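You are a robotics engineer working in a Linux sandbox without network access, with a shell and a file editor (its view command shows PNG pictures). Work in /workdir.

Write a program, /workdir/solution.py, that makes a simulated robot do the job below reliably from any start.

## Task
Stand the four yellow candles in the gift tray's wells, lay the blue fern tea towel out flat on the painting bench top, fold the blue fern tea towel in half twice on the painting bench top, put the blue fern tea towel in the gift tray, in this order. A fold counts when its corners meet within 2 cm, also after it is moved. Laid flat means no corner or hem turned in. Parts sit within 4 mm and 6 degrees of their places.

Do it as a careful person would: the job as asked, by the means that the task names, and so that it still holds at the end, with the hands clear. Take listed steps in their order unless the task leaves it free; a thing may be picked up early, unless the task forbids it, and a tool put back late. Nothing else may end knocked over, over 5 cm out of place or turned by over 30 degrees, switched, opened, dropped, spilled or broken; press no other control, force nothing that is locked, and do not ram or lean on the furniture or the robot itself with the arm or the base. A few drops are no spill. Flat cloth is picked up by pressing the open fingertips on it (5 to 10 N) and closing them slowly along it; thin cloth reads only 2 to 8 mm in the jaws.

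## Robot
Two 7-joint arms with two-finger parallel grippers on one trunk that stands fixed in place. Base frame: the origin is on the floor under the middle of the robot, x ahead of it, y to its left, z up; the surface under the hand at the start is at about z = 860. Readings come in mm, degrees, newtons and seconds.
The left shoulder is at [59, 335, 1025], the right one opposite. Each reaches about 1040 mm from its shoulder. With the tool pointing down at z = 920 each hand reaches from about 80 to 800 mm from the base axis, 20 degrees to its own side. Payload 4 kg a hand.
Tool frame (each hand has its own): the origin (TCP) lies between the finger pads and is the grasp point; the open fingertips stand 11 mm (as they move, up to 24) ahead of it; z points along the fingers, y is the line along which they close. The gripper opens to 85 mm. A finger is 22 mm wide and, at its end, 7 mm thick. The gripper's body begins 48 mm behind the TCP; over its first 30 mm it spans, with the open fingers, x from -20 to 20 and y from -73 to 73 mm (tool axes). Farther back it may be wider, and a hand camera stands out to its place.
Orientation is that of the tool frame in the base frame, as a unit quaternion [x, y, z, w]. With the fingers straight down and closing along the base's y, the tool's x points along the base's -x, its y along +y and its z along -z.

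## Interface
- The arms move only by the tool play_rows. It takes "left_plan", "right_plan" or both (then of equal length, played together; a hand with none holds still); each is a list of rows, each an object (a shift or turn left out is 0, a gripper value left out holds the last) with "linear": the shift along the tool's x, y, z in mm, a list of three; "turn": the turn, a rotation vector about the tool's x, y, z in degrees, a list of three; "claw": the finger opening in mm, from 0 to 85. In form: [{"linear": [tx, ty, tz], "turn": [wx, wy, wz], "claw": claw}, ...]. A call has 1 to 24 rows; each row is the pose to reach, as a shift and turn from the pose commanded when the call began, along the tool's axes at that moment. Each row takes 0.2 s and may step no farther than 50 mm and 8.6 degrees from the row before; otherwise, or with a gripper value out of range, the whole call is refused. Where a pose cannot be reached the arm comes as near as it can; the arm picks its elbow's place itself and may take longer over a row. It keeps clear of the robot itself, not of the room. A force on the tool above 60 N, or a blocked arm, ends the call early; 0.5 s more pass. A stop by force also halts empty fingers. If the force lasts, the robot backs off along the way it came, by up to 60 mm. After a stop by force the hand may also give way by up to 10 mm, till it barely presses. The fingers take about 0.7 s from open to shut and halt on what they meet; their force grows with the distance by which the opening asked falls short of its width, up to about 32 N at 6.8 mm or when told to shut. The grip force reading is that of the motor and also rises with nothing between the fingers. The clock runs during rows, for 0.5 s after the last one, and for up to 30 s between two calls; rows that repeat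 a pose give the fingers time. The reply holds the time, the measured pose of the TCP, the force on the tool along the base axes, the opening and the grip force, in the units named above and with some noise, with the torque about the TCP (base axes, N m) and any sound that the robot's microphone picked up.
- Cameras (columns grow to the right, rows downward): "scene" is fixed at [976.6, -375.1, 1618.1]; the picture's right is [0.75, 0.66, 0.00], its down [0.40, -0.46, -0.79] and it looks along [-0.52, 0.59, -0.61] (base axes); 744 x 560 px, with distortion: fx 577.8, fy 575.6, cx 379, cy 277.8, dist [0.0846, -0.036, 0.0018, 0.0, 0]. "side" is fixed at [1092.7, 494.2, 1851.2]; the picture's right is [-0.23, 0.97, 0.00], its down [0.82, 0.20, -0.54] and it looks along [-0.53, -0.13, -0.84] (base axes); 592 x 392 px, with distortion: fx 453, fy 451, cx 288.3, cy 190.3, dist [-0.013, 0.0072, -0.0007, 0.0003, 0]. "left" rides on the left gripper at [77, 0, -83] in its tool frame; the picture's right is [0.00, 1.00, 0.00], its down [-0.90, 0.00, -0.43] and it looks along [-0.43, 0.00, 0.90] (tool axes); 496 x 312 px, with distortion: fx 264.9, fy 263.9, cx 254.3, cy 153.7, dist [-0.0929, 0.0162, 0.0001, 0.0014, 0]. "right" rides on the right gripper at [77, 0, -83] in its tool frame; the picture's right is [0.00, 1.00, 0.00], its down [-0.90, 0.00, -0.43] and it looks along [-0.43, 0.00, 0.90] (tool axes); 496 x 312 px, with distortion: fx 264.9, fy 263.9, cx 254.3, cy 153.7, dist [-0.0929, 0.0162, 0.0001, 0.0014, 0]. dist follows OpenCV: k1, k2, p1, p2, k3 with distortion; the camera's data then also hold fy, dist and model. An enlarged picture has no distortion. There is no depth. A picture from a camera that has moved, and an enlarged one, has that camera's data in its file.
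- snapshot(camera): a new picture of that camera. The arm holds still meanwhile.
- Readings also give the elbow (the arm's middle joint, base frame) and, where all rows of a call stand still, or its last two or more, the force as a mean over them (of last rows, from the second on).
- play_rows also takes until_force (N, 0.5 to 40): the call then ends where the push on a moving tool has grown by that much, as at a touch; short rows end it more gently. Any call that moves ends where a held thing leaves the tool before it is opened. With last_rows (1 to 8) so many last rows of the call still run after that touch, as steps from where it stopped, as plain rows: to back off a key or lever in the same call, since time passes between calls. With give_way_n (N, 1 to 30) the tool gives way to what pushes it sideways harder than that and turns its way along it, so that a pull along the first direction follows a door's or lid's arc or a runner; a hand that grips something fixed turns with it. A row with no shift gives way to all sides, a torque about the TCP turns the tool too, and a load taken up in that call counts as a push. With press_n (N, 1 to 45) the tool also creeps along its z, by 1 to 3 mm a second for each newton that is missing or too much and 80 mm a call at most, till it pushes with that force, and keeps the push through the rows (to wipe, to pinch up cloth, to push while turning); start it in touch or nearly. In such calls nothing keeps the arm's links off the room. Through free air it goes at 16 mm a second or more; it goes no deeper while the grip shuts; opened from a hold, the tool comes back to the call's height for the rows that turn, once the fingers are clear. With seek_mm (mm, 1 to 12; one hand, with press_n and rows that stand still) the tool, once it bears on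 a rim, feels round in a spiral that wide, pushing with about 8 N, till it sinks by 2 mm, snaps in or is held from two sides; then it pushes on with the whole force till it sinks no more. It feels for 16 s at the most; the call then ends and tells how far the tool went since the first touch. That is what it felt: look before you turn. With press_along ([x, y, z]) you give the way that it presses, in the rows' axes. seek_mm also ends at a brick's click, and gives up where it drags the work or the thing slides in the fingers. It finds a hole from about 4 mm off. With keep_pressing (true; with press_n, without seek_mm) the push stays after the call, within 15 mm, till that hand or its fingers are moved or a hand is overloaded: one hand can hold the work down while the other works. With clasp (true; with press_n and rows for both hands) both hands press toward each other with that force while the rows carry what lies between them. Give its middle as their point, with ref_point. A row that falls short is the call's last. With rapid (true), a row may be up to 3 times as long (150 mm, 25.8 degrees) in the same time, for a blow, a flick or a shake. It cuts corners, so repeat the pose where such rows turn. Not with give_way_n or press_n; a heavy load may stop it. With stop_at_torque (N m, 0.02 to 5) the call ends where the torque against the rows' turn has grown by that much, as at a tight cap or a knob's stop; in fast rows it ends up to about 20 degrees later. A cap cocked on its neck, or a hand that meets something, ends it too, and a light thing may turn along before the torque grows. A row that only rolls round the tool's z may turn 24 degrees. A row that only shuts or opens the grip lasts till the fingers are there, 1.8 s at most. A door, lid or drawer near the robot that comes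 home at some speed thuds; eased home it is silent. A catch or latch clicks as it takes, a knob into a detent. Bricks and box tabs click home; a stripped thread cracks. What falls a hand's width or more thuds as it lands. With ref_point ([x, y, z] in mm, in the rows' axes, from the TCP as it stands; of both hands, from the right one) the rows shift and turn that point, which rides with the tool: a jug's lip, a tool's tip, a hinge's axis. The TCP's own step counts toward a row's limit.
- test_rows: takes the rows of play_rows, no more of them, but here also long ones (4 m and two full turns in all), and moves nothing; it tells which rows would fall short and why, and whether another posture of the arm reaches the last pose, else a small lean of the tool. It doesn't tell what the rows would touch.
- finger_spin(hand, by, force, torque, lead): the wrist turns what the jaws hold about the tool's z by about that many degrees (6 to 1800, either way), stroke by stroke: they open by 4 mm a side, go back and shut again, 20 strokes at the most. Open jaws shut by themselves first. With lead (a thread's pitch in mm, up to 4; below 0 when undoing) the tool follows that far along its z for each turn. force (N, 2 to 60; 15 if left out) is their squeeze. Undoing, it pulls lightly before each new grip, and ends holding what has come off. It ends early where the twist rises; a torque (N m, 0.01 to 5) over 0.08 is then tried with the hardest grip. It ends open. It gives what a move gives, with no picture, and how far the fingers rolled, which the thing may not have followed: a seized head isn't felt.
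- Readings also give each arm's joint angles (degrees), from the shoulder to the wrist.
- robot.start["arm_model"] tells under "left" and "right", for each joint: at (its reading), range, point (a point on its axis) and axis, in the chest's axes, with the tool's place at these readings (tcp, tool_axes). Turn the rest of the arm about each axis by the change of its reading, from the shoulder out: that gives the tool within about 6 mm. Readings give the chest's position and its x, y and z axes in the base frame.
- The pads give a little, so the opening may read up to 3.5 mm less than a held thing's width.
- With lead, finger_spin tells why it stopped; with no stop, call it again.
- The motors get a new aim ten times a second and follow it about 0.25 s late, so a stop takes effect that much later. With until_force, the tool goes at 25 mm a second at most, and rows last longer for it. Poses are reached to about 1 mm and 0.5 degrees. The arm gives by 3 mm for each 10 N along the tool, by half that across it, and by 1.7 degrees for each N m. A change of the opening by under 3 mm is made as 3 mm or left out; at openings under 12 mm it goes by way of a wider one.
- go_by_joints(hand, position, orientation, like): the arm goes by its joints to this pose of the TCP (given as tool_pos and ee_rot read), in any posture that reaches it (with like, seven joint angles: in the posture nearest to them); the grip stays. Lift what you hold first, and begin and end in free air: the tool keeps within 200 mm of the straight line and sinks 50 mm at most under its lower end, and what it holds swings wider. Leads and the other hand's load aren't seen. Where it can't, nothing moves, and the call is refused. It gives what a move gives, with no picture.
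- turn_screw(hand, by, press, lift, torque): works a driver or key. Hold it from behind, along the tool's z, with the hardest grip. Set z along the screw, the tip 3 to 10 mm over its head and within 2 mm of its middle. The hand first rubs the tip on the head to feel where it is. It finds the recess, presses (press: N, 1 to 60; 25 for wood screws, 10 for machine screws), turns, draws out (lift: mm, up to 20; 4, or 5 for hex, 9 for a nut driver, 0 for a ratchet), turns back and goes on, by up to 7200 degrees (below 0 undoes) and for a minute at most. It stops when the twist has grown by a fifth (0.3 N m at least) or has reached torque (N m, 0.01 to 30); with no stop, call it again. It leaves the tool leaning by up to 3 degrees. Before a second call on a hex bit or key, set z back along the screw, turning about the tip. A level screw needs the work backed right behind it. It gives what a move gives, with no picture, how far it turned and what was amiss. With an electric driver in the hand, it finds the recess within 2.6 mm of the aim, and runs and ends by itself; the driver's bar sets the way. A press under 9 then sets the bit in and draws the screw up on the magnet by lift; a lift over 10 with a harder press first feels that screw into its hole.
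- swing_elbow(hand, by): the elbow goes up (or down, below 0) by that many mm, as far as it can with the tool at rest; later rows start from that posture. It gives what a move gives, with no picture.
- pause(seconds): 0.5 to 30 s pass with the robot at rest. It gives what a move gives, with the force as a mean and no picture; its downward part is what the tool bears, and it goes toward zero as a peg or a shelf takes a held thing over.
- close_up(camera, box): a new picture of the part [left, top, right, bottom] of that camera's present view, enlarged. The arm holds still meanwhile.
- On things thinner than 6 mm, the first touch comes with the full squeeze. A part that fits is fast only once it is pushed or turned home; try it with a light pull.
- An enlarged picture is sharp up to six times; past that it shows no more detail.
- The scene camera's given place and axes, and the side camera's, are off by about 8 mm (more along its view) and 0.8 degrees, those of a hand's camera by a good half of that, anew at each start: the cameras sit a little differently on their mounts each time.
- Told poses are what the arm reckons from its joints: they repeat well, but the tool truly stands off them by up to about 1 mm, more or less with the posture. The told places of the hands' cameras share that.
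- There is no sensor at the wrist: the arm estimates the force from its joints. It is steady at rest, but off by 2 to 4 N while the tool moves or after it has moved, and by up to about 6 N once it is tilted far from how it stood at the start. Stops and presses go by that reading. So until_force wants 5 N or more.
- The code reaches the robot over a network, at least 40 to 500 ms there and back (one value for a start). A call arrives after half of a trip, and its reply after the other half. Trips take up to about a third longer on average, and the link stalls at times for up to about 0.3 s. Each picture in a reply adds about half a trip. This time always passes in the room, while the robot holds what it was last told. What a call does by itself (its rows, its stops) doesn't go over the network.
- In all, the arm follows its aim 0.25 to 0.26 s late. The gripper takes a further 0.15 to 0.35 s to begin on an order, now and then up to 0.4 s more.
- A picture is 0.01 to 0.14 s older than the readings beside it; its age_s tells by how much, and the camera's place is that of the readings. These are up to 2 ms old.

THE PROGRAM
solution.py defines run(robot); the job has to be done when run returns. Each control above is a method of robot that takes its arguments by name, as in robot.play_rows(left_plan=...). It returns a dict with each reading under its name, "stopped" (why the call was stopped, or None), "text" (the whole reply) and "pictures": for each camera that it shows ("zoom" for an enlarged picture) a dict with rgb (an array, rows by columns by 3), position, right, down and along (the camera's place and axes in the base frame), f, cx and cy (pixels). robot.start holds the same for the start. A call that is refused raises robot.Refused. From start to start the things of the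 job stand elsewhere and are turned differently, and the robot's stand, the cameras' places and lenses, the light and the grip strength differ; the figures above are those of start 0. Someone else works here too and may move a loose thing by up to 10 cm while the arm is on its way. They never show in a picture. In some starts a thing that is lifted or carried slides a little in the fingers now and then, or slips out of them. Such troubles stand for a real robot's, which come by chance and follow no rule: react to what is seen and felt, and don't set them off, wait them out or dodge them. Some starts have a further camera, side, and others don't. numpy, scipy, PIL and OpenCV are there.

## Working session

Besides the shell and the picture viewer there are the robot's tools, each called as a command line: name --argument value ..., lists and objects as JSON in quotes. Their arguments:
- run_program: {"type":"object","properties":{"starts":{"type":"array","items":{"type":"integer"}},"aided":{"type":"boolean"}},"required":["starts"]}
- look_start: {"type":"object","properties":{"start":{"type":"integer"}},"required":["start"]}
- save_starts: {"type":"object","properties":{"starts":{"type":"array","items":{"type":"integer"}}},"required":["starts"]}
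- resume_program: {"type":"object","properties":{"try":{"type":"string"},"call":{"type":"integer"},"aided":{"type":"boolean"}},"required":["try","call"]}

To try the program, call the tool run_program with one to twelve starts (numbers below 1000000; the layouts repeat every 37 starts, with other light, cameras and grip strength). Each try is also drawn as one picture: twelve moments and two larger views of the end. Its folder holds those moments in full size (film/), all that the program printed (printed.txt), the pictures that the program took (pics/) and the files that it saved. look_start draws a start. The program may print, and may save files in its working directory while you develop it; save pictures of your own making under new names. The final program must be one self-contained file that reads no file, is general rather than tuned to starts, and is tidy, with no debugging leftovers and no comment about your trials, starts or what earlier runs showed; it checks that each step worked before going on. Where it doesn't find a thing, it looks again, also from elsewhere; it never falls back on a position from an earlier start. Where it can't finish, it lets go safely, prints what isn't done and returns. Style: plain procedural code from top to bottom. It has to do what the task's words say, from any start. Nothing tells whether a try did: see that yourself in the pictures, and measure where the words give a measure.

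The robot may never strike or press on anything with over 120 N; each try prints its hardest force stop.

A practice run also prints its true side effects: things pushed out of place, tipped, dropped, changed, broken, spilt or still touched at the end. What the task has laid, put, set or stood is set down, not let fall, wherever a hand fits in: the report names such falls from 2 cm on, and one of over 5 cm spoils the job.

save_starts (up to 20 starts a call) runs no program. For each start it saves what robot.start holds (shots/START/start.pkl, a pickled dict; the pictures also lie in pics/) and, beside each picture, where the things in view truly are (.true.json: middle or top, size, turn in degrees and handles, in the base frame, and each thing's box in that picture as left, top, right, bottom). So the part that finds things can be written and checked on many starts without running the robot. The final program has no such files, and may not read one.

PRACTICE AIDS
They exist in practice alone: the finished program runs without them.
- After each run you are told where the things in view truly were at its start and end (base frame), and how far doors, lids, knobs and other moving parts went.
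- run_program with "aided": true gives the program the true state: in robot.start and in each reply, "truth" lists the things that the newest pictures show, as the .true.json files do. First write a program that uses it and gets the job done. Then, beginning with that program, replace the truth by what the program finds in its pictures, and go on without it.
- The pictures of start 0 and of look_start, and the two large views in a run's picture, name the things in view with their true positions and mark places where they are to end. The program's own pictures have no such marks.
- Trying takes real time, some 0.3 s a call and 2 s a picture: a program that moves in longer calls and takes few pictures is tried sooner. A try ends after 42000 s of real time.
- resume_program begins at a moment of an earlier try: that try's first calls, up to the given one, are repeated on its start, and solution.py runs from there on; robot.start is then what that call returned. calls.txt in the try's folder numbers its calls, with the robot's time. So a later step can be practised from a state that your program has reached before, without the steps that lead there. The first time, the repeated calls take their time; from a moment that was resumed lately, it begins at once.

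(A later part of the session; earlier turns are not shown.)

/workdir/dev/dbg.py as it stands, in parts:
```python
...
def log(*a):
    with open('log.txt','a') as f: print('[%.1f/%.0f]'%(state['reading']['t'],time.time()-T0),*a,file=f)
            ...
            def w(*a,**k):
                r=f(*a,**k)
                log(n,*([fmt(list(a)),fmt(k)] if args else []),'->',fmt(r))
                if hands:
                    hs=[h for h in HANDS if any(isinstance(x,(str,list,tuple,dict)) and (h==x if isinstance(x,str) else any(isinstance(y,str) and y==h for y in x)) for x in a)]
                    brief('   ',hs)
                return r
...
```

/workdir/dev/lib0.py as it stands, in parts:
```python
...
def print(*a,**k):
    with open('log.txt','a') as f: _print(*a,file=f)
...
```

View /workdir/view/a.png

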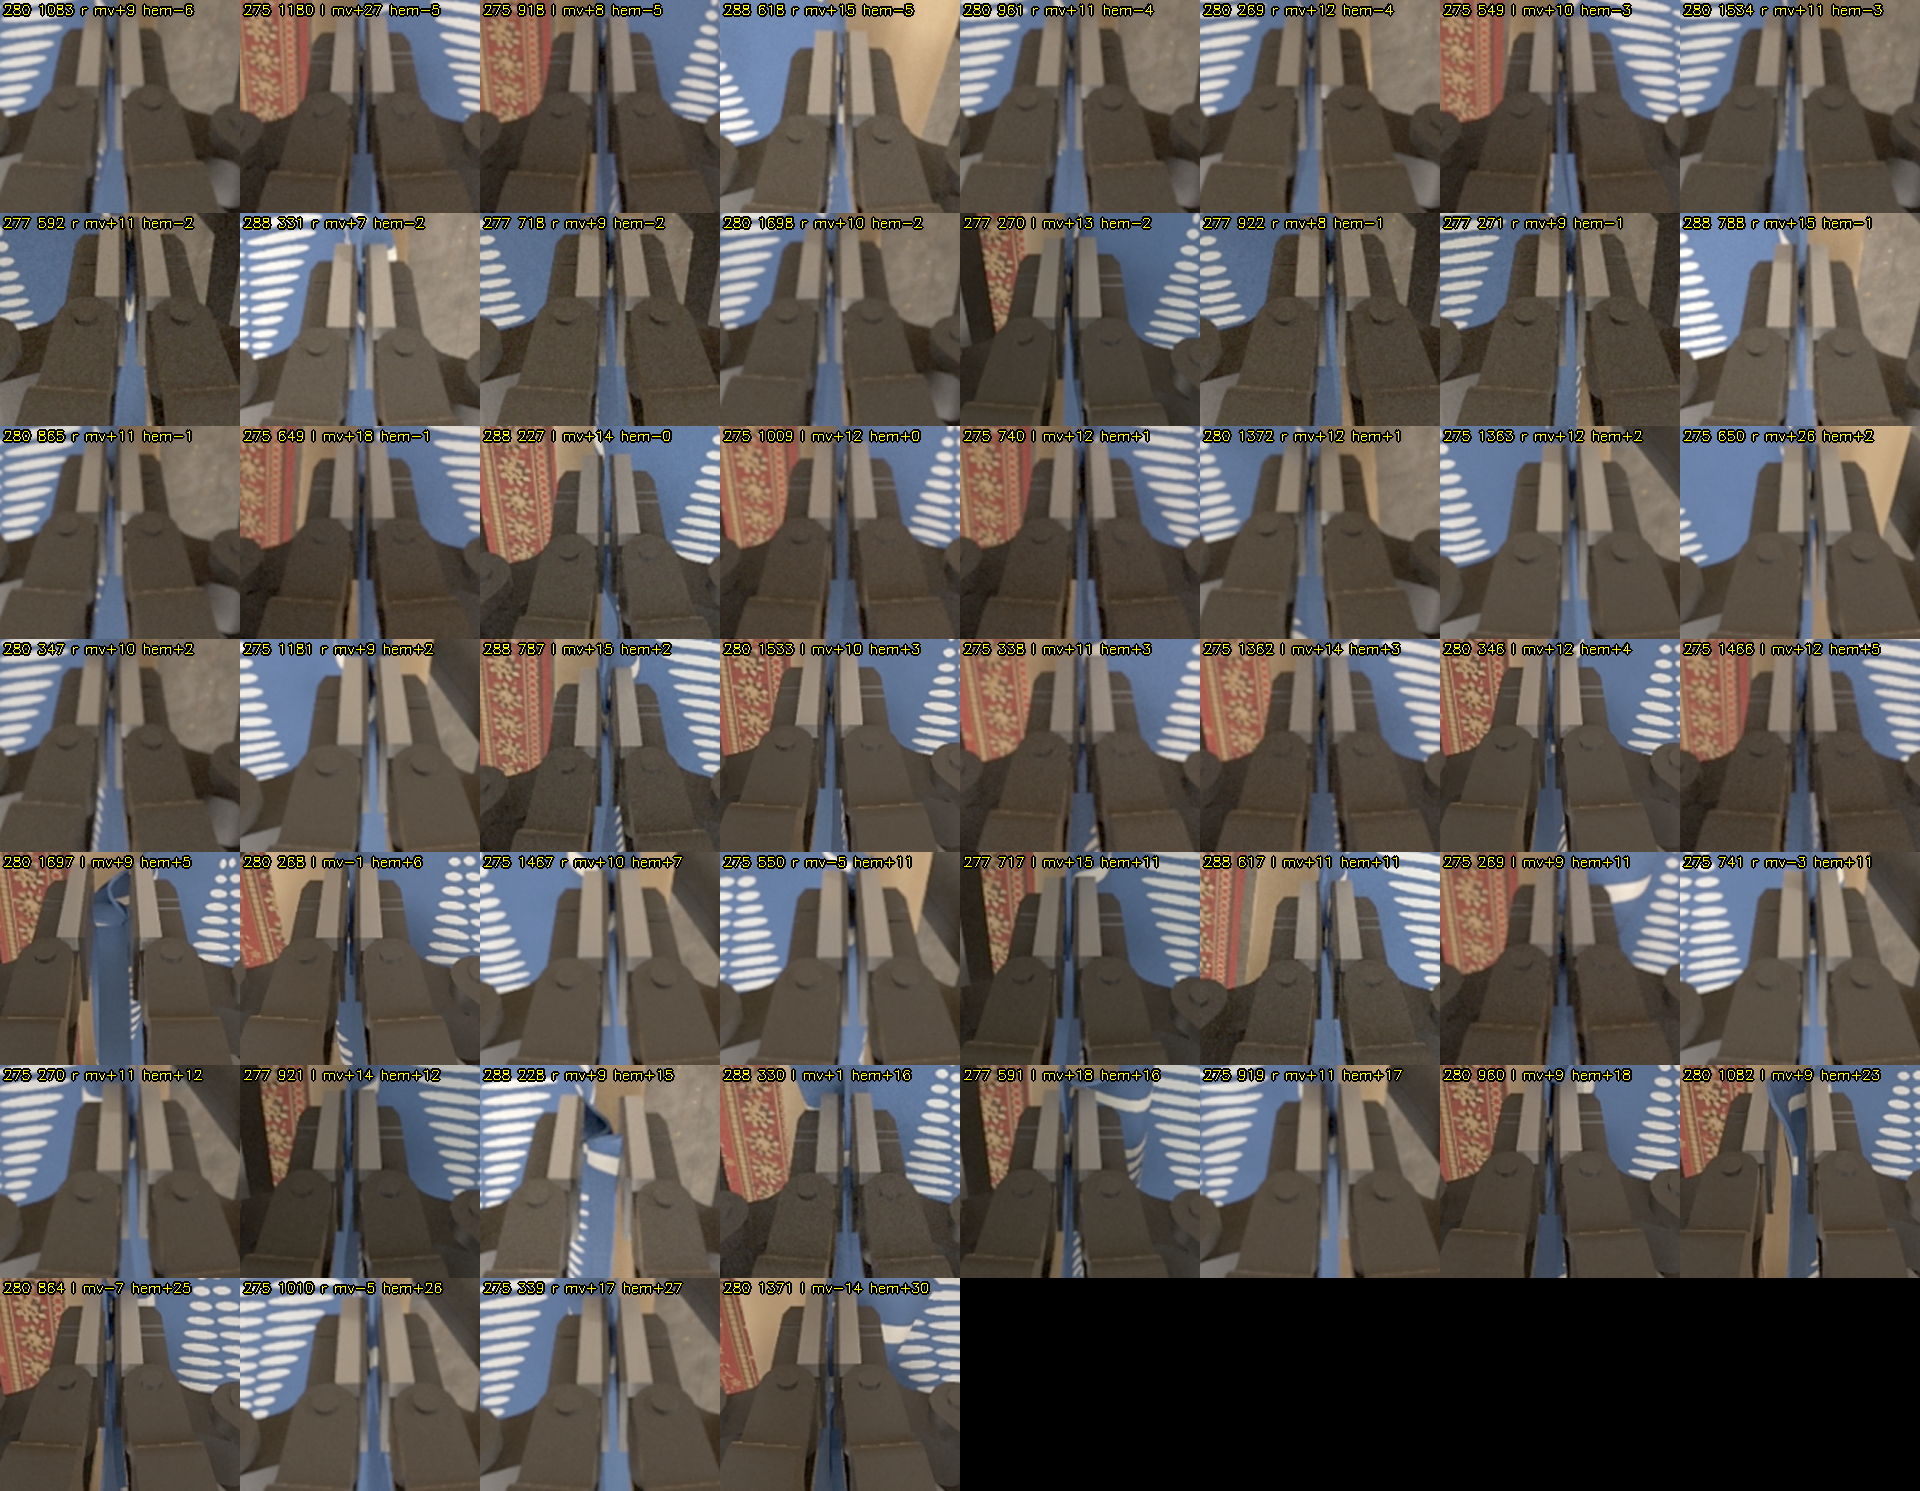

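```bash
cd /workdir; cat > dev/z8.py <<'EOF'
import glob,re,ast,numpy as np,sys
rows=[];rows2=[]
def Q(l): return np.array(ast.literal_eval(re.search(r'corners (\[\[.*?\]\])',l).group(1)),float)
for f in sorted(sum([glob.glob('runs/%s_*/log.txt'%r) for r in sys.argv[1:]],[])):
    L=open(f).read().split('\n'); last=None; nf=0
    for i,l in enumerate(L):
        if ' corners [[' in l: last=Q(l)
        if 'DO fold_lengthwise' in l and last is not None:
            nf+=1; pts=gaps=q=None; cn=[]
            for m in L[i+1:i+16]:
                if ' pinch ' in m and pts is None: pts=[np.array(ast.literal_eval(x)) for x in re.findall(r'\((\[.*?\])',m)]
                if 'shut' in m and gaps is None: gaps=re.findall(r'gap ([\d.]+) gf (\d+)',m)
                if 'corner_near' in m: cn.append(np.array(ast.literal_eval(m.split('-> ')[1])))
                if 'PRINT' in m: break
                if ' corners [[' in m: q=Q(m); break
            if q is None or len(cn)<2: continue
            o=np.argsort(last[:,0]); near=sorted(o[:2],key=lambda k:-last[k,1]); far=sorted(o[2:],key=lambda k:-last[k,1])
            ah=(last[far]-last[near]).sum(0)[:2]; ah/=np.linalg.norm(ah); w=(last[near[0]]-last[near[1]])[:2]; w/=np.linalg.norm(w); n=np.array([w[1],-w[0]])
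            for k in (0,1):
                ins=(pts[k]-last[near[k],:2])@n
                rows.append((ins,'%s #%d %s inset %4.1f side %4.1f z%d gap %s/%s  top-low %+3.0f (top-aim %+3.0f low-aim %+3.0f) dz %d'%(f[5:17],nf,'LR'[k],ins,abs((pts[k]-last[near[k],:2])@w),last[near[k],2]-861,*gaps[k],(q[near[k]]-q[far[k]])[:2]@ah,(q[near[k],:2]-cn[k])@ah,(q[far[k],:2]-cn[k])@ah,q[near[k],2]-q[far[k],2])))
for g,s in sorted(rows): print(s)
EOF
python3 dev/z8.py 050 068 043
```

```text
050_start109 #3 R inset  5.9 side 18.3 z15 gap 3.2/7  top-low  -0 (top-aim  -4 low-aim  -4) dz 2
043_start74/ #1 R inset  6.5 side 41.4 z12 gap 2.5/40  top-low  -1 (top-aim  -1 low-aim  +0) dz 4
050_start100 #2 R inset  6.7 side 16.0 z13 gap 2.8/6  top-low -19 (top-aim -18 low-aim  +1) dz 2
050_start101 #3 R inset  8.4 side 20.0 z6 gap 1.7/29  top-low  -9 (top-aim -12 low-aim  -3) dz 3
050_start112 #2 L inset  9.5 side 11.4 z21 gap 3.2/6  top-low  -4 (top-aim  +8 low-aim +12) dz -2
068_start161 #3 L inset  9.6 side 18.0 z13 gap 2.5/35  top-low  -5 (top-aim  -2 low-aim  +3) dz 2
050_start118 #1 R inset 10.0 side 12.1 z10 gap 2.3/33  top-low -11 (top-aim -10 low-aim  +1) dz 1
050_start106 #1 L inset 10.0 side 16.0 z10 gap 2.5/42  top-low  +6 (top-aim  +2 low-aim  -4) dz 10
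043_start67/ #2 R inset 10.0 side 40.5 z12 gap 6.1/8  top-low  -4 (top-aim  +3 low-aim  +7) dz 0
050_start118 #3 R inset 10.1 side 10.0 z10 gap 2.9/16  top-low  -6 (top-aim  -7 low-aim  -0) dz 0
043_start62/ #1 L inset 10.3 side 43.5 z10 gap 2.4/44  top-low  -4 (top-aim  -4 low-aim  -0) dz 2
068_start161 #5 L inset 10.4 side 15.5 z14 gap 3.1/10  top-low  +7 (top-aim +18 low-aim +11) dz -2
050_start101 #2 R inset 10.5 side 21.5 z0 gap 2.3/30  top-low  +4 (top-aim  +4 low-aim  -0) dz 11
043_start60/ #1 L inset 10.5 side 39.9 z6 gap 2.4/29  top-low +28 (top-aim +17 low-aim -11) dz 10
068_start161 #4 L inset 10.5 side 18.9 z8 gap 2.5/29  top-low  -4 (top-aim  +3 low-aim  +7) dz 4
050_start101 #1 R inset 10.7 side 22.0 z0 gap 2.3/30  top-low  +2 (top-aim  +2 low-aim  +0) dz 13
050_start107 #2 L inset 10.7 side 22.3 z3 gap 2.3/31  top-low  +1 (top-aim  +9 low-aim  +8) dz 4
050_start109 #2 R inset 11.1 side 19.0 z9 gap 2.8/8  top-low  +5 (top-aim +20 low-aim +15) dz -2
068_start159 #1 R inset 11.1 side 25.0 z1 gap 2.3/40  top-low  -1 (top-aim  -0 low-aim  +1) dz 8
050_start100 #3 R inset 11.2 side 15.1 z13 gap 2.8/42  top-low -16 (top-aim  +3 low-aim +19) dz 13
068_start170 #1 R inset 11.2 side 21.7 z4 gap 2.3/44  top-low  +1 (top-aim  +0 low-aim  -1) dz 5
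043_start67/ #1 R inset 11.3 side 43.8 z7 gap 2.3/31  top-low  +3 (top-aim  +2 low-aim  -0) dz 1
043_start62/ #1 R inset 11.3 side 45.0 z0 gap 3.3/10  top-low +23 (top-aim +20 low-aim  -3) dz 12
050_start112 #1 L inset 11.5 side 19.9 z10 gap 2.4/35  top-low  +0 (top-aim  +2 low-aim  +2) dz 4
050_start101 #1 L inset 11.6 side 21.8 z3 gap 2.7/30  top-low  +7 (top-aim +10 low-aim  +3) dz 0
043_start74/ #2 R inset 11.6 side 44.0 z0 gap 2.5/39  top-low -33 (top-aim -23 low-aim +10) dz 10
050_start107 #1 L inset 11.7 side 22.5 z0 gap 2.3/32  top-low -24 (top-aim +38 low-aim +62) dz 21
043_start59/ #1 R inset 11.7 side 42.7 z7 gap 2.5/22  top-low  -1 (top-aim  +3 low-aim  +4) dz 2
043_start61/ #1 L inset 11.8 side 42.4 z5 gap 2.4/26  top-low  +9 (top-aim  +8 low-aim  -1) dz 11
043_start59/ #1 L inset 11.9 side 47.7 z0 gap 3.1/7  top-low  +6 (top-aim  +7 low-aim  +0) dz 3
068_start167 #1 L inset 12.0 side 26.1 z0 gap 2.4/34  top-low  -2 (top-aim  -2 low-aim  +0) dz 5
050_start109 #3 L inset 12.0 side 22.2 z0 gap 2.8/11  top-low -19 (top-aim  -2 low-aim +17) dz 22
043_start65/ #2 L inset 12.0 side 41.0 z9 gap 3.5/3  top-low  -3 (top-aim  -8 low-aim  -5) dz 0
050_start109 #1 R inset 12.2 side 21.2 z5 gap 2.0/31  top-low  -1 (top-aim  -5 low-aim  -4) dz 2
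043_start74/ #2 L inset 12.2 side 43.7 z6 gap 2.5/6  top-low  +7 (top-aim  -4 low-aim -11) dz -2
043_start74/ #1 L inset 12.2 side 44.7 z2 gap 2.2/40  top-low +32 (top-aim +40 low-aim  +8) dz 13
050_start109 #1 L inset 12.3 side 21.9 z0 gap 2.8/13  top-low  -4 (top-aim  -2 low-aim  +2) dz 14
068_start156 #1 L inset 12.3 side 21.5 z5 gap 11.2/24  top-low  -4 (top-aim  +9 low-aim +13) dz 10
068_start167 #1 R inset 12.4 side 19.5 z1 gap 2.4/33  top-low  -1 (top-aim  -1 low-aim  -0) dz 2
050_start106 #1 R inset 12.4 side 22.0 z5 gap 2.5/43  top-low  -0 (top-aim  -3 low-aim  -3) dz 2
050_start100 #2 L inset 12.4 side 24.3 z2 gap 2.4/42  top-low -10 (top-aim  -1 low-aim  +9) dz 5
050_start107 #1 R inset 12.5 side 19.7 z3 gap 2.3/32  top-low  +0 (top-aim -11 low-aim -11) dz 6
043_start61/ #1 R inset 12.5 side 46.7 z4 gap 2.4/26  top-low  -4 (top-aim  -2 low-aim  +2) dz 4
050_start112 #1 R inset 12.5 side 20.2 z1 gap 3.2/11  top-low  +5 (top-aim  +3 low-aim  -2) dz 7
068_start165 #3 R inset 12.6 side 21.8 z10 gap 3.1/9  top-low -11 (top-aim  -5 low-aim  +6) dz -3
068_start163 #1 L inset 12.6 side 21.4 z6 gap 1.9/16  top-low  -3 (top-aim -11 low-aim  -8) dz 2
068_start161 #2 L inset 12.6 side 22.5 z0 gap 2.5/35  top-low  -1 (top-aim  -1 low-aim  +0) dz 7
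068_start161 #1 L inset 12.7 side 21.9 z0 gap 4.0/9  top-low  +2 (top-aim +23 low-aim +20) dz 10
043_start67/ #2 L inset 12.7 side 46.2 z0 gap 2.3/31  top-low  +3 (top-aim  +1 low-aim  -2) dz 9
050_start101 #3 L inset 12.9 side 22.7 z0 gap 3.6/9  top-low -16 (top-aim  -0 low-aim +16) dz 17
050_start104 #1 L inset 12.9 side 21.7 z7 gap 2.1/23  top-low +23 (top-aim +24 low-aim  +1) dz -5
050_start112 #2 R inset 13.0 side 20.3 z0 gap 4.0/10  top-low +25 (top-aim +23 low-aim  -2) dz 4
050_start115 #1 L inset 13.0 side 18.2 z1 gap 2.5/37  top-low  -5 (top-aim  -3 low-aim  +2) dz 11
043_start67/ #1 L inset 13.0 side 46.6 z0 gap 2.3/30  top-low  -3 (top-aim +47 low-aim +50) dz 14
050_start118 #2 R inset 13.1 side  9.3 z12 gap 2.9/32  top-low  -5 (top-aim  -4 low-aim  +1) dz 1
050_start106 #2 L inset 13.1 side 20.0 z0 gap 2.9/12  top-low  -1 (top-aim  -3 low-aim  -2) dz 12
050_start109 #2 L inset 13.1 side 22.0 z0 gap 3.2/11  top-low  +4 (top-aim  -0 low-aim  -4) dz 17
050_start104 #1 R inset 13.1 side 13.5 z11 gap 2.7/23  top-low  +6 (top-aim  +3 low-aim  -3) dz 2
050_start106 #2 R inset 13.2 side 26.2 z0 gap 2.5/42  top-low  -0 (top-aim  -2 low-aim  -2) dz 3
068_start170 #1 L inset 13.2 side 18.9 z8 gap 2.3/45  top-low  -3 (top-aim  -1 low-aim  +2) dz 4
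043_start64/ #1 L inset 13.2 side 47.4 z0 gap 2.8/38  top-low -15 (top-aim -20 low-aim  -5) dz 24
068_start165 #2 L inset 13.2 side 25.2 z0 gap 2.1/21  top-low -11 (top-aim  -4 low-aim  +6) dz 10
068_start175 #1 R inset 13.4 side 22.8 z1 gap 2.4/31  top-low  -6 (top-aim  +0 low-aim  +6) dz 12
043_start58/ #1 L inset 13.4 side 41.5 z4 gap 1.9/21  top-low  -1 (top-aim  -2 low-aim  -1) dz 14
043_start64/ #1 R inset 13.5 side 47.1 z0 gap 2.4/38  top-low -61 (top-aim -39 low-aim +22) dz 2
068_start161 #5 R inset 13.5 side 21.3 z4 gap 1.9/35  top-low  +1 (top-aim  +3 low-aim  +3) dz 1
068_start182 #2 R inset 13.6 side 18.9 z5 gap 2.0/13  top-low -13 (top-aim -14 low-aim  -1) dz -8
050_start100 #3 L inset 13.6 side 24.2 z2 gap 2.4/43  top-low -16 (top-aim -14 low-aim  +2) dz 2
050_start101 #2 L inset 13.6 side 22.1 z1 gap 2.7/30  top-low  +8 (top-aim +18 low-aim +10) dz 15
050_start118 #3 L inset 13.7 side 25.3 z0 gap 2.3/33  top-low  -2 (top-aim  -2 low-aim  +0) dz 16
068_start163 #2 L inset 13.7 side 21.9 z7 gap 1.5/45  top-low  +1 (top-aim  -9 low-aim -10) dz 3
043_start58/ #1 R inset 13.7 side 49.0 z1 gap 2.4/23  top-low  -1 (top-aim  -3 low-aim  -2) dz 8
068_start182 #2 L inset 13.7 side 21.7 z6 gap 1.7/38  top-low  -7 (top-aim -12 low-aim  -5) dz 0
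050_start107 #2 R inset 13.8 side 20.6 z2 gap 3.2/7  top-low  -2 (top-aim  -1 low-aim  +1) dz 5
068_start159 #1 L inset 13.8 side 20.1 z0 gap 3.9/10  top-low  -7 (top-aim  -3 low-aim  +5) dz 16
050_start118 #1 L inset 13.8 side 24.1 z0 gap 3.6/10  top-low  -1 (top-aim  -1 low-aim  -0) dz 15
043_start64/ #2 L inset 13.8 side 46.5 z0 gap 2.4/39  top-low  +4 (top-aim  +1 low-aim  -3) dz 13
068_start179 #2 L inset 13.8 side 23.4 z3 gap 2.7/16  top-low  -3 (top-aim  -5 low-aim  -2) dz 1
068_start154 #1 L inset 13.8 side 24.7 z0 gap 2.8/9  top-low  -0 (top-aim  +6 low-aim  +6) dz 7
068_start165 #1 L inset 13.9 side 24.9 z0 gap 2.4/21  top-low  -4 (top-aim  -2 low-aim  +2) dz 10
068_start154 #2 L inset 14.0 side 23.2 z0 gap 2.4/34  top-low  -2 (top-aim  +1 low-aim  +3) dz 7
043_start66/ #1 L inset 14.0 side 44.5 z2 gap 1.9/27  top-low  +1 (top-aim  +1 low-aim  +0) dz 5
043_start63/ #1 R inset 14.1 side 45.5 z0 gap 2.7/7  top-low -13 (top-aim -14 low-aim  -1) dz 15
068_start165 #3 L inset 14.1 side 25.2 z0 gap 2.4/21  top-low  +0 (top-aim  -2 low-aim  -2) dz 3
043_start75/ #1 L inset 14.1 side 47.2 z2 gap 2.3/30  top-low  -6 (top-aim  -1 low-aim  +6) dz 12
043_start66/ #1 R inset 14.1 side 46.7 z0 gap 2.9/5  top-low -10 (top-aim -11 low-aim  -1) dz 10
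043_start60/ #1 R inset 14.2 side 52.4 z0 gap 2.4/35  top-low -53 (top-aim -22 low-aim +31) dz 4
050_start118 #2 L inset 14.2 side 26.0 z0 gap 3.6/9  top-low  -6 (top-aim  +0 low-aim  +6) dz 13
050_start103 #1 L inset 14.2 side 21.7 z3 gap 4.1/7  top-low  -6 (top-aim -13 low-aim  -7) dz 4
068_start163 #1 R inset 14.3 side 20.9 z0 gap 2.3/45  top-low -13 (top-aim -10 low-aim  +3) dz 6
043_start75/ #1 R inset 14.3 side 45.0 z0 gap 2.3/30  top-low +11 (top-aim  +9 low-aim  -2) dz 13
068_start182 #1 R inset 14.3 side 20.7 z0 gap 2.4/38  top-low  -3 (top-aim  -2 low-aim  +1) dz 13
068_start150 #1 L inset 14.4 side 16.6 z4 gap 2.8/7  top-low  +2 (top-aim  +1 low-aim  -1) dz 12
068_start163 #3 R inset 14.4 side 19.2 z2 gap 2.3/45  top-low +20 (top-aim +22 low-aim  +2) dz 5
068_start161 #2 R inset 14.4 side 21.2 z2 gap 2.5/36  top-low  +2 (top-aim  +1 low-aim  -1) dz 10
043_start64/ #2 R inset 14.5 side 46.4 z0 gap 2.4/39  top-low -14 (top-aim -15 low-aim  -1) dz 21
068_start182 #1 L inset 14.5 side 25.3 z0 gap 2.4/38  top-low  -4 (top-aim  -4 low-aim  -0) dz 5
068_start163 #3 L inset 14.6 side 21.9 z0 gap 2.3/45  top-low  -2 (top-aim  -2 low-aim  +0) dz 15
050_start100 #1 L inset 14.7 side 24.7 z0 gap 2.8/11  top-low  -1 (top-aim  -1 low-aim  -0) dz 1
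068_start161 #1 R inset 14.7 side 21.1 z1 gap 3.1/6  top-low  +2 (top-aim  +1 low-aim  -1) dz 12
043_start63/ #1 L inset 14.7 side 46.3 z1 gap 2.4/29  top-low  +5 (top-aim  +2 low-aim  -3) dz 2
050_start116 #1 R inset 14.8 side 19.7 z6 gap 2.4/33  top-low  +1 (top-aim  -1 low-aim  -1) dz 7
068_start150 #1 R inset 14.8 side 24.4 z1 gap 2.4/44  top-low  -4 (top-aim  -3 low-aim  +1) dz 7
043_start65/ #1 L inset 14.8 side 41.6 z0 gap 2.4/30  top-low  -4 (top-aim +10 low-aim +14) dz 14
068_start163 #2 R inset 15.0 side 21.3 z0 gap 2.7/14  top-low  -1 (top-aim +15 low-aim +16) dz 5
050_start103 #1 R inset 15.2 side 20.4 z0 gap 4.3/6  top-low -10 (top-aim  -9 low-aim  +1) dz 12
068_start161 #4 R inset 15.2 side 22.4 z0 gap 2.5/31  top-low  -3 (top-aim +27 low-aim +30) dz 1
050_start115 #1 R inset 15.3 side 26.5 z1 gap 2.9/14  top-low  +1 (top-aim  +1 low-aim  -0) dz 4
050_start115 #2 L inset 15.4 side 15.9 z0 gap 10.1/33  top-low -10 (top-aim  -7 low-aim  +2) dz 18
068_start179 #1 L inset 15.4 side 25.1 z0 gap 2.4/35  top-low  +1 (top-aim  -2 low-aim  -3) dz 8
068_start154 #1 R inset 15.4 side 18.0 z0 gap 3.2/10  top-low  -5 (top-aim  -3 low-aim  +2) dz 14
050_start100 #4 L inset 15.5 side 22.6 z0 gap 2.8/43  top-low  -5 (top-aim  -5 low-aim  +0) dz 10
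043_start75/ #2 R inset 15.6 side 44.3 z0 gap 2.9/13  top-low +17 (top-aim +16 low-aim  -1) dz 5
050_start100 #4 R inset 15.6 side 19.2 z0 gap 2.4/35  top-low +16 (top-aim +18 low-aim  +2) dz 3
068_start165 #2 R inset 15.6 side 23.4 z5 gap 2.4/21  top-low  +3 (top-aim  +3 low-aim  +1) dz 12
068_start161 #3 R inset 15.6 side 23.1 z0 gap 2.5/35  top-low  +1 (top-aim  -2 low-aim  -3) dz 2
068_start165 #1 R inset 15.7 side 25.4 z4 gap 2.4/21  top-low  -1 (top-aim  +4 low-aim  +5) dz 3
068_start154 #2 R inset 15.7 side 16.5 z3 gap 2.8/10  top-low +10 (top-aim +17 low-aim  +7) dz 5
068_start179 #2 R inset 15.8 side 17.7 z5 gap 2.4/34  top-low  -8 (top-aim +14 low-aim +22) dz 4
043_start75/ #2 L inset 15.8 side 48.0 z0 gap 2.3/29  top-low  -3 (top-aim  +7 low-aim +10) dz 13
050_start100 #1 R inset 15.8 side 19.8 z0 gap 3.2/10  top-low  -1 (top-aim  -2 low-aim  -1) dz 6
050_start115 #2 R inset 16.0 side 26.3 z0 gap 2.5/35  top-low  -5 (top-aim  -3 low-aim  +2) dz 6
050_start116 #2 R inset 16.2 side 21.1 z4 gap 2.4/32  top-low  +0 (top-aim  +4 low-aim  +4) dz 2
043_start65/ #2 R inset 16.2 side 46.8 z0 gap 2.7/5  top-low -14 (top-aim  -6 low-aim  +8) dz 9
068_start175 #1 L inset 16.3 side 22.8 z0 gap 2.4/30  top-low  +2 (top-aim  +3 low-aim  +1) dz 7
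043_start65/ #1 R inset 16.4 side 49.1 z1 gap 2.7/7  top-low +18 (top-aim +21 low-aim  +3) dz -2
050_start116 #1 L inset 16.7 side 23.3 z0 gap 9.6/32  top-low  +2 (top-aim  +1 low-aim  -1) dz 5
068_start179 #1 R inset 16.9 side 19.5 z0 gap 2.4/33  top-low  -3 (top-aim  -5 low-aim  -2) dz 16
050_start116 #2 L inset 16.9 side 23.0 z0 gap 2.4/33  top-low  -2 (top-aim  -5 low-aim  -3) dz 3
068_start156 #1 R inset 17.0 side 21.7 z0 gap 2.5/24  top-low  -1 (top-aim  -5 low-aim  -4) dz 9
```

```bash
cd /workdir; cat > dev/z9.py <<'EOF'
import glob,re,ast,numpy as np,sys,json
rows=[]
def Q(l): return np.array(ast.literal_eval(re.search(r'corners (\[\[.*?\]\])',l).group(1)),float)
for f in sorted(sum([glob.glob('runs/%s_*/log.txt'%r) for r in sys.argv[1:]],[])):
    L=open(f).read().split('\n'); last=None; nf=0
    for i,l in enumerate(L):
        if ' corners [[' in l: last=Q(l)
        if '  seen ' in l: seen=ast.literal_eval(l.split('seen ')[1])
        if ' room ' in l: edge=ast.literal_eval(l.split('room ')[1])[0]-160
        if 'DO fold_lengthwise' in l and last is not None:
            nf+=1; gaps=q=None; cn=[]; S=np.array([s[0] for s in seen[:4]],float)
            for m in L[i+1:i+16]:
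                if 'shut' in m and gaps is None: gaps=re.findall(r'gap ([\d.]+) gf (\d+)',m)
                if 'corner_near' in m: cn.append(np.array(ast.literal_eval(m.split('-> ')[1])))
                if 'PRINT' in m: break
                if ' corners [[' in m: q=Q(m); break
            if q is None or len(cn)<2 or len(S)<4: continue
            def sp(P):
                o=np.argsort(P[:,0]); return sorted(o[:2],key=lambda k:-P[k,1]),sorted(o[2:],key=lambda k:-P[k,1])
            near,far=sp(last); n2,f2=sp(S)
            ah=(S[f2]-S[n2]).sum(0); ah/=np.linalg.norm(ah); pred=S[f2]-max(S[f2,0].min()-edge-165,12)*ah
            mv=[(cn[k]-pred[k])@ah for k in (0,1)]
            for k in (0,1):
                rows.append((mv[k],'%s #%d %s moved %+3.0f (other %+3.0f) gap %s/%s  top-low %+3.0f (low-aim %+3.0f) dz %d'%(f[5:17],nf,'LR'[k],mv[k],mv[1-k],*gaps[k],(q[near[k]]-q[far[k]])[:2]@ah,(q[far[k],:2]-cn[k])@ah,q[near[k],2]-q[far[k],2])))
for g,s in sorted(rows):
    if g<7 or g>15 or abs(float(s.split('top-low')[1].split()[0]))>8: print(s)
print(len(rows),np.median([r[0] for r in rows]))
EOF
python3 dev/z9.py 050 068
```

```text
050_start100 #4 R moved  -6 (other  +7) gap 2.4/35  top-low +16 (low-aim  +2) dz 3
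050_start112 #2 L moved  -4 (other +12) gap 3.2/6  top-low  -4 (low-aim +12) dz -2
068_start163 #2 R moved  -4 (other +25) gap 2.7/14  top-low  -1 (low-aim +16) dz 5
050_start100 #3 R moved  -4 (other +11) gap 2.8/42  top-low -16 (low-aim +19) dz 13
050_start101 #1 L moved  -3 (other +11) gap 2.7/30  top-low  +7 (low-aim  +3) dz 0
068_start161 #5 L moved  -1 (other  +5) gap 3.1/10  top-low  +7 (low-aim +11) dz -2
068_start154 #2 R moved  -1 (other +12) gap 2.8/10  top-low +10 (low-aim  +7) dz 5
050_start118 #2 R moved  -0 (other  +6) gap 2.9/32  top-low  -5 (low-aim  +1) dz 1
050_start107 #1 L moved  -0 (other +10) gap 2.3/32  top-low -24 (low-aim +62) dz 21
068_start165 #1 R moved  +1 (other +13) gap 2.4/21  top-low  -1 (low-aim  +5) dz 3
068_start165 #3 R moved  +3 (other  +8) gap 3.1/9  top-low -11 (low-aim  +6) dz -3
068_start179 #2 R moved  +4 (other +10) gap 2.4/34  top-low  -8 (low-aim +22) dz 4
068_start161 #5 R moved  +5 (other  -1) gap 1.9/35  top-low  +1 (low-aim  +3) dz 1
068_start175 #1 L moved  +5 (other  +6) gap 2.4/30  top-low  +2 (low-aim  +1) dz 7
050_start118 #2 L moved  +6 (other  -0) gap 3.6/9  top-low  -6 (low-aim  +6) dz 13
068_start165 #2 R moved  +6 (other +10) gap 2.4/21  top-low  +3 (low-aim  +1) dz 12
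068_start175 #1 R moved  +6 (other  +5) gap 2.4/31  top-low  -6 (low-aim  +6) dz 12
050_start112 #1 L moved  +7 (other +12) gap 2.4/35  top-low  +0 (low-aim  +2) dz 4
050_start100 #4 L moved  +7 (other  -6) gap 2.8/43  top-low  -5 (low-aim  +0) dz 10
068_start182 #1 R moved  +7 (other +13) gap 2.4/38  top-low  -3 (low-aim  +1) dz 13
068_start161 #4 R moved  +7 (other +11) gap 2.5/31  top-low  -3 (low-aim +30) dz 1
068_start167 #1 R moved  +7 (other +11) gap 2.4/33  top-low  -1 (low-aim  -0) dz 2
050_start101 #3 L moved  +8 (other +24) gap 3.6/9  top-low -16 (low-aim +16) dz 17
050_start118 #1 R moved  +9 (other  +9) gap 2.3/33  top-low -11 (low-aim  +1) dz 1
050_start100 #2 L moved +10 (other +11) gap 2.4/42  top-low -10 (low-aim  +9) dz 5
068_start165 #2 L moved +10 (other  +6) gap 2.1/21  top-low -11 (low-aim  +6) dz 10
050_start109 #3 L moved +10 (other +19) gap 2.8/11  top-low -19 (low-aim +17) dz 22
050_start100 #3 L moved +11 (other  -4) gap 2.4/43  top-low -16 (low-aim  +3) dz 2
050_start100 #2 R moved +11 (other +10) gap 2.8/6  top-low -19 (low-aim  +1) dz 2
050_start103 #1 R moved +12 (other +32) gap 4.3/6  top-low -10 (low-aim  +1) dz 12
050_start112 #2 R moved +12 (other  -4) gap 4.0/10  top-low +25 (low-aim  -2) dz 4
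050_start104 #1 L moved +12 (other +13) gap 2.1/23  top-low +23 (low-aim  +1) dz -5
068_start163 #1 R moved +12 (other +26) gap 2.3/45  top-low -13 (low-aim  +3) dz 6
068_start163 #3 R moved +13 (other +12) gap 2.3/45  top-low +20 (low-aim  +2) dz 5
050_start109 #2 R moved +15 (other  +9) gap 2.8/8  top-low  +6 (low-aim +15) dz -2
068_start156 #1 L moved +16 (other +10) gap 11.2/24  top-low  -4 (low-aim +13) dz 10
050_start109 #3 R moved +19 (other +10) gap 3.2/7  top-low  -0 (low-aim  -4) dz 2
050_start115 #2 L moved +22 (other  +8) gap 10.1/33  top-low -10 (low-aim  +2) dz 18
050_start101 #3 R moved +24 (other  +8) gap 1.7/29  top-low  -9 (low-aim  -3) dz 3
050_start109 #1 R moved +24 (other +10) gap 2.0/31  top-low  -1 (low-aim  -4) dz 2
068_start163 #2 L moved +25 (other  -4) gap 1.5/45  top-low  +1 (low-aim -10) dz 3
068_start163 #1 L moved +26 (other +12) gap 1.9/16  top-low  -3 (low-aim  -8) dz 2
068_start182 #2 R moved +27 (other +29) gap 2.0/13  top-low -13 (low-aim  -1) dz -8
068_start182 #2 L moved +29 (other +27) gap 1.7/38  top-low  -7 (low-aim  -5) dz 0
050_start103 #1 L moved +32 (other +12) gap 4.1/7  top-low  -6 (low-aim  -7) dz 4
96 10.34546150600504
```

```bash
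cd /workdir; ls -d runs/06[0-7]* runs/069* runs/07[0-2]*; head -5 runs/060_*/calls.txt; grep -n "398.7" runs/060_*/calls.txt; tail -12 runs/060_*/calls.txt; grep -l "def pin2" dev/*.py; sed -n '/def pin2/,/^def [a-oq-z]/p' $(grep -l "def pin2" dev/*.py | head -1); cat runs/060_*/printed.txt | head
```

```text
runs/060_start112
runs/061_start112
runs/062_start112
runs/063_start112
runs/064_start112
runs/065_start112
runs/066_start112
runs/067_start112
runs/069_start159
runs/070_start156
runs/071_start179
runs/072_start167
1 3.8 s play_rows
2 7.5 s play_rows
3 7.9 s snapshot
4 9.0 s snapshot
5 13.1 s play_rows
173:173 398.7 s close_up
175 400.1 s snapshot
176 400.8 s snapshot
177 403.0 s play_rows
178 403.4 s snapshot
179 404.1 s close_up
180 407.2 s play_rows
181 409.0 s play_rows
182 412.1 s play_rows
183 414.8 s play_rows
184 415.3 s snapshot
185 416.0 s close_up
186 416.7 s close_up
dev/x8.py
def pin2(robot,cant=3.,inset=14.,claw=50.,press=9.5,again=None,aside=0.):
    towel,ends=strip(robot); first,second=ends
    point,way=first['place']-inset*first['out']+[aside,0.],second['out']
    end=second['place']
    hand=min(HANDS,key=lambda hand:np.linalg.norm([point,end]-SHOULDER[hand][:2],axis=1).max())
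    hold=(point,heading(-first['out'])-90.*np.sign(way[1]),-cant*first['out'])
    hover(robot,{hand:hold},claw)
    def go(hold,press):
        move(robot,{hand:[on_cloth(hand,hold,1.+z) for z in (25.,3.)]})
        keep(robot.play_rows(**{hand+'_plan':[{},{},{},{'claw':0.}]},press_n=press)); gs('RES shut',[hand]); log('RES tilt',fmt(pose_of(hand)[2]))
    go(hold,press)
    if again:
        grip(robot,[hand],claw)
        go((point+again[0]*first['out'],hold[1],-again[1]*first['out']),press)
    move(robot,{hand:to(at(pose_of(hand)[0][:2]+30*way,960.))},speed=120.); gs('RES up',[hand]); Q(robot,'RES'); close_up(robot,hand,at(pose_of(hand)[0],900.),120.); zoom(robot,pose_of(hand)[0]-[0,0,40],'scene',70)
```

```bash
cd /workdir; grep -E "mounting_error" runs/050_start112/log.txt; grep SEE runs/050_start112/log.txt | head -2; sed -n '/^def strip/,/^def /p' dev/x8.py | head; grep -nE "DO fold_across" -A4 runs/050_start112/log.txt | cut -c1-150; for s in 107 109 118 115 104; do echo $s; grep -E "DO fold_across" -A2 runs/050_start$s/log.txt | grep -E "shut|DO" | head -6 | cut -c1-90; done; for s in 154 161 163; do echo $s;  grep -E "DO fold_across" -A2 runs/068_start$s/log.txt | grep -E "shut" | cut -c1-90; done
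```

```text
[28.0/62] mounting_error -> [-0.1, 1.9, 5.7, -0.2, -0.2, -0.4]
[52.0/114] mounting_error -> [3.0, 0.3, -7.1, 0.0, 0.2, 0.7]
[256.9/629] SEE area 0.309 right [3.0, 0.3, -7.1, 0.0, 0.2, 0.7] level 862.0
[285.8/736] SEE area 0.621 right [3.0, 0.3, -7.1, 0.0, 0.2, 0.7] level 862.0
def strip(robot):
    towel=look_at_towel(robot,'right',state['place'],400.,863.)
    near,axes,size=outline_box(towel,along(90.))
    return towel,[striped_end(towel,near+s*size[0]/2*axes[0],s*axes[0]) for s in (1.,-1.)]
def pin2(robot,cant=3.,inset=14.,claw=50.,press=9.5,again=None,aside=0.):
60:[397.5/1200] DO fold_across
61-[397.5/1200] pinch {right:([459.8, -260.4],2.66)}
62-[408.5/1231]   shut r z2 gap 2.9 gf 35 F[-1, 1, 11]
63-[431.4/1350] SEE area 0.271 right [3.0, 0.3, -7.1, 0.0, 0.2, 0.7] level 865.0
64-[431.4/1350] corners [[541, -586, 862], [533, -586, 861], [530, -616, 871], [512, -589, 861]] open 0.27 top 880.0
107
[464.6/1627] DO fold_across
[476.0/1683]   shut l z1 gap 3.2 gf 32 F[1, -1, 10]
[813.0/4016] DO fold_across
[825.8/4051]   shut l z1 gap 6.0 gf 24 F[0, 2, 12]
109
[549.2/2216] DO fold_across
[564.0/2285]   shut l z2 gap 3.2 gf 31 F[1, 1, 8]
[863.8/4015] DO fold_across
[872.8/4031]   shut r z2 gap 6.0 gf 30 F[2, -1, 11]
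[1147.6/5692] DO fold_across
[1162.6/5720]   shut l z2 gap 0.0 gf 26 F[-3, 2, 10]
118
[630.8/2746] DO fold_across
[638.0/2792]   shut r z2 gap 5.6 gf 25 F[-2, -2, 11]
[1043.4/5334] DO fold_across
[1051.2/5378]   shut r z2 gap 3.6 gf 33 F[-1, -3, 10]
[1332.2/6884] DO fold_across
[1339.3/6921]   shut r z2 gap 4.0 gf 32 F[0, -2, 9]
115
[451.1/1512] DO fold_across
[461.4/1544]   shut l z2 gap 2.5 gf 37 F[-1, -1, 11]
[740.7/3415] DO fold_across
104
[343.1/1219] DO fold_across
[353.7/1246]   shut l z2 gap 3.3 gf 23 F[-1, 1, 10]
154
[682.6/2430]   shut r z2 gap 5.6 gf 24 F[0, 0, 9]
[1166.4/4654]   shut r z2 gap 2.4 gf 35 F[0, 1, 10]
[1183.4/4720]   shut r z2 gap 7.2 gf 26 F[-1, 2, 9]
161
[620.5/2313]   shut r z2 gap 2.8 gf 35 F[-1, -1, 9]
[933.7/3823]   shut r z2 gap 3.7 gf 7 F[0, 0, 10]
[949.0/3867]   shut r z2 gap 5.3 gf 22 F[0, -1, 10]
[1433.6/6887]   shut r z1 gap 2.5 gf 34 F[0, -1, 9]
[1650.8/8561]   shut r z2 gap 5.9 gf 27 F[-1, -2, 10]
163
[551.8/1434]   shut l z2 gap 3.0 gf 35 F[-1, -2, 11]
[962.6/3429]   shut r z2 gap 4.6 gf 45 F[-2, -3, 9]
[1504.9/6276]   shut l z2 gap 3.4 gf 18 F[-2, 0, 10]
[1526.0/6382]   shut l z2 gap 4.2 gf 27 F[-1, -2, 10]
```

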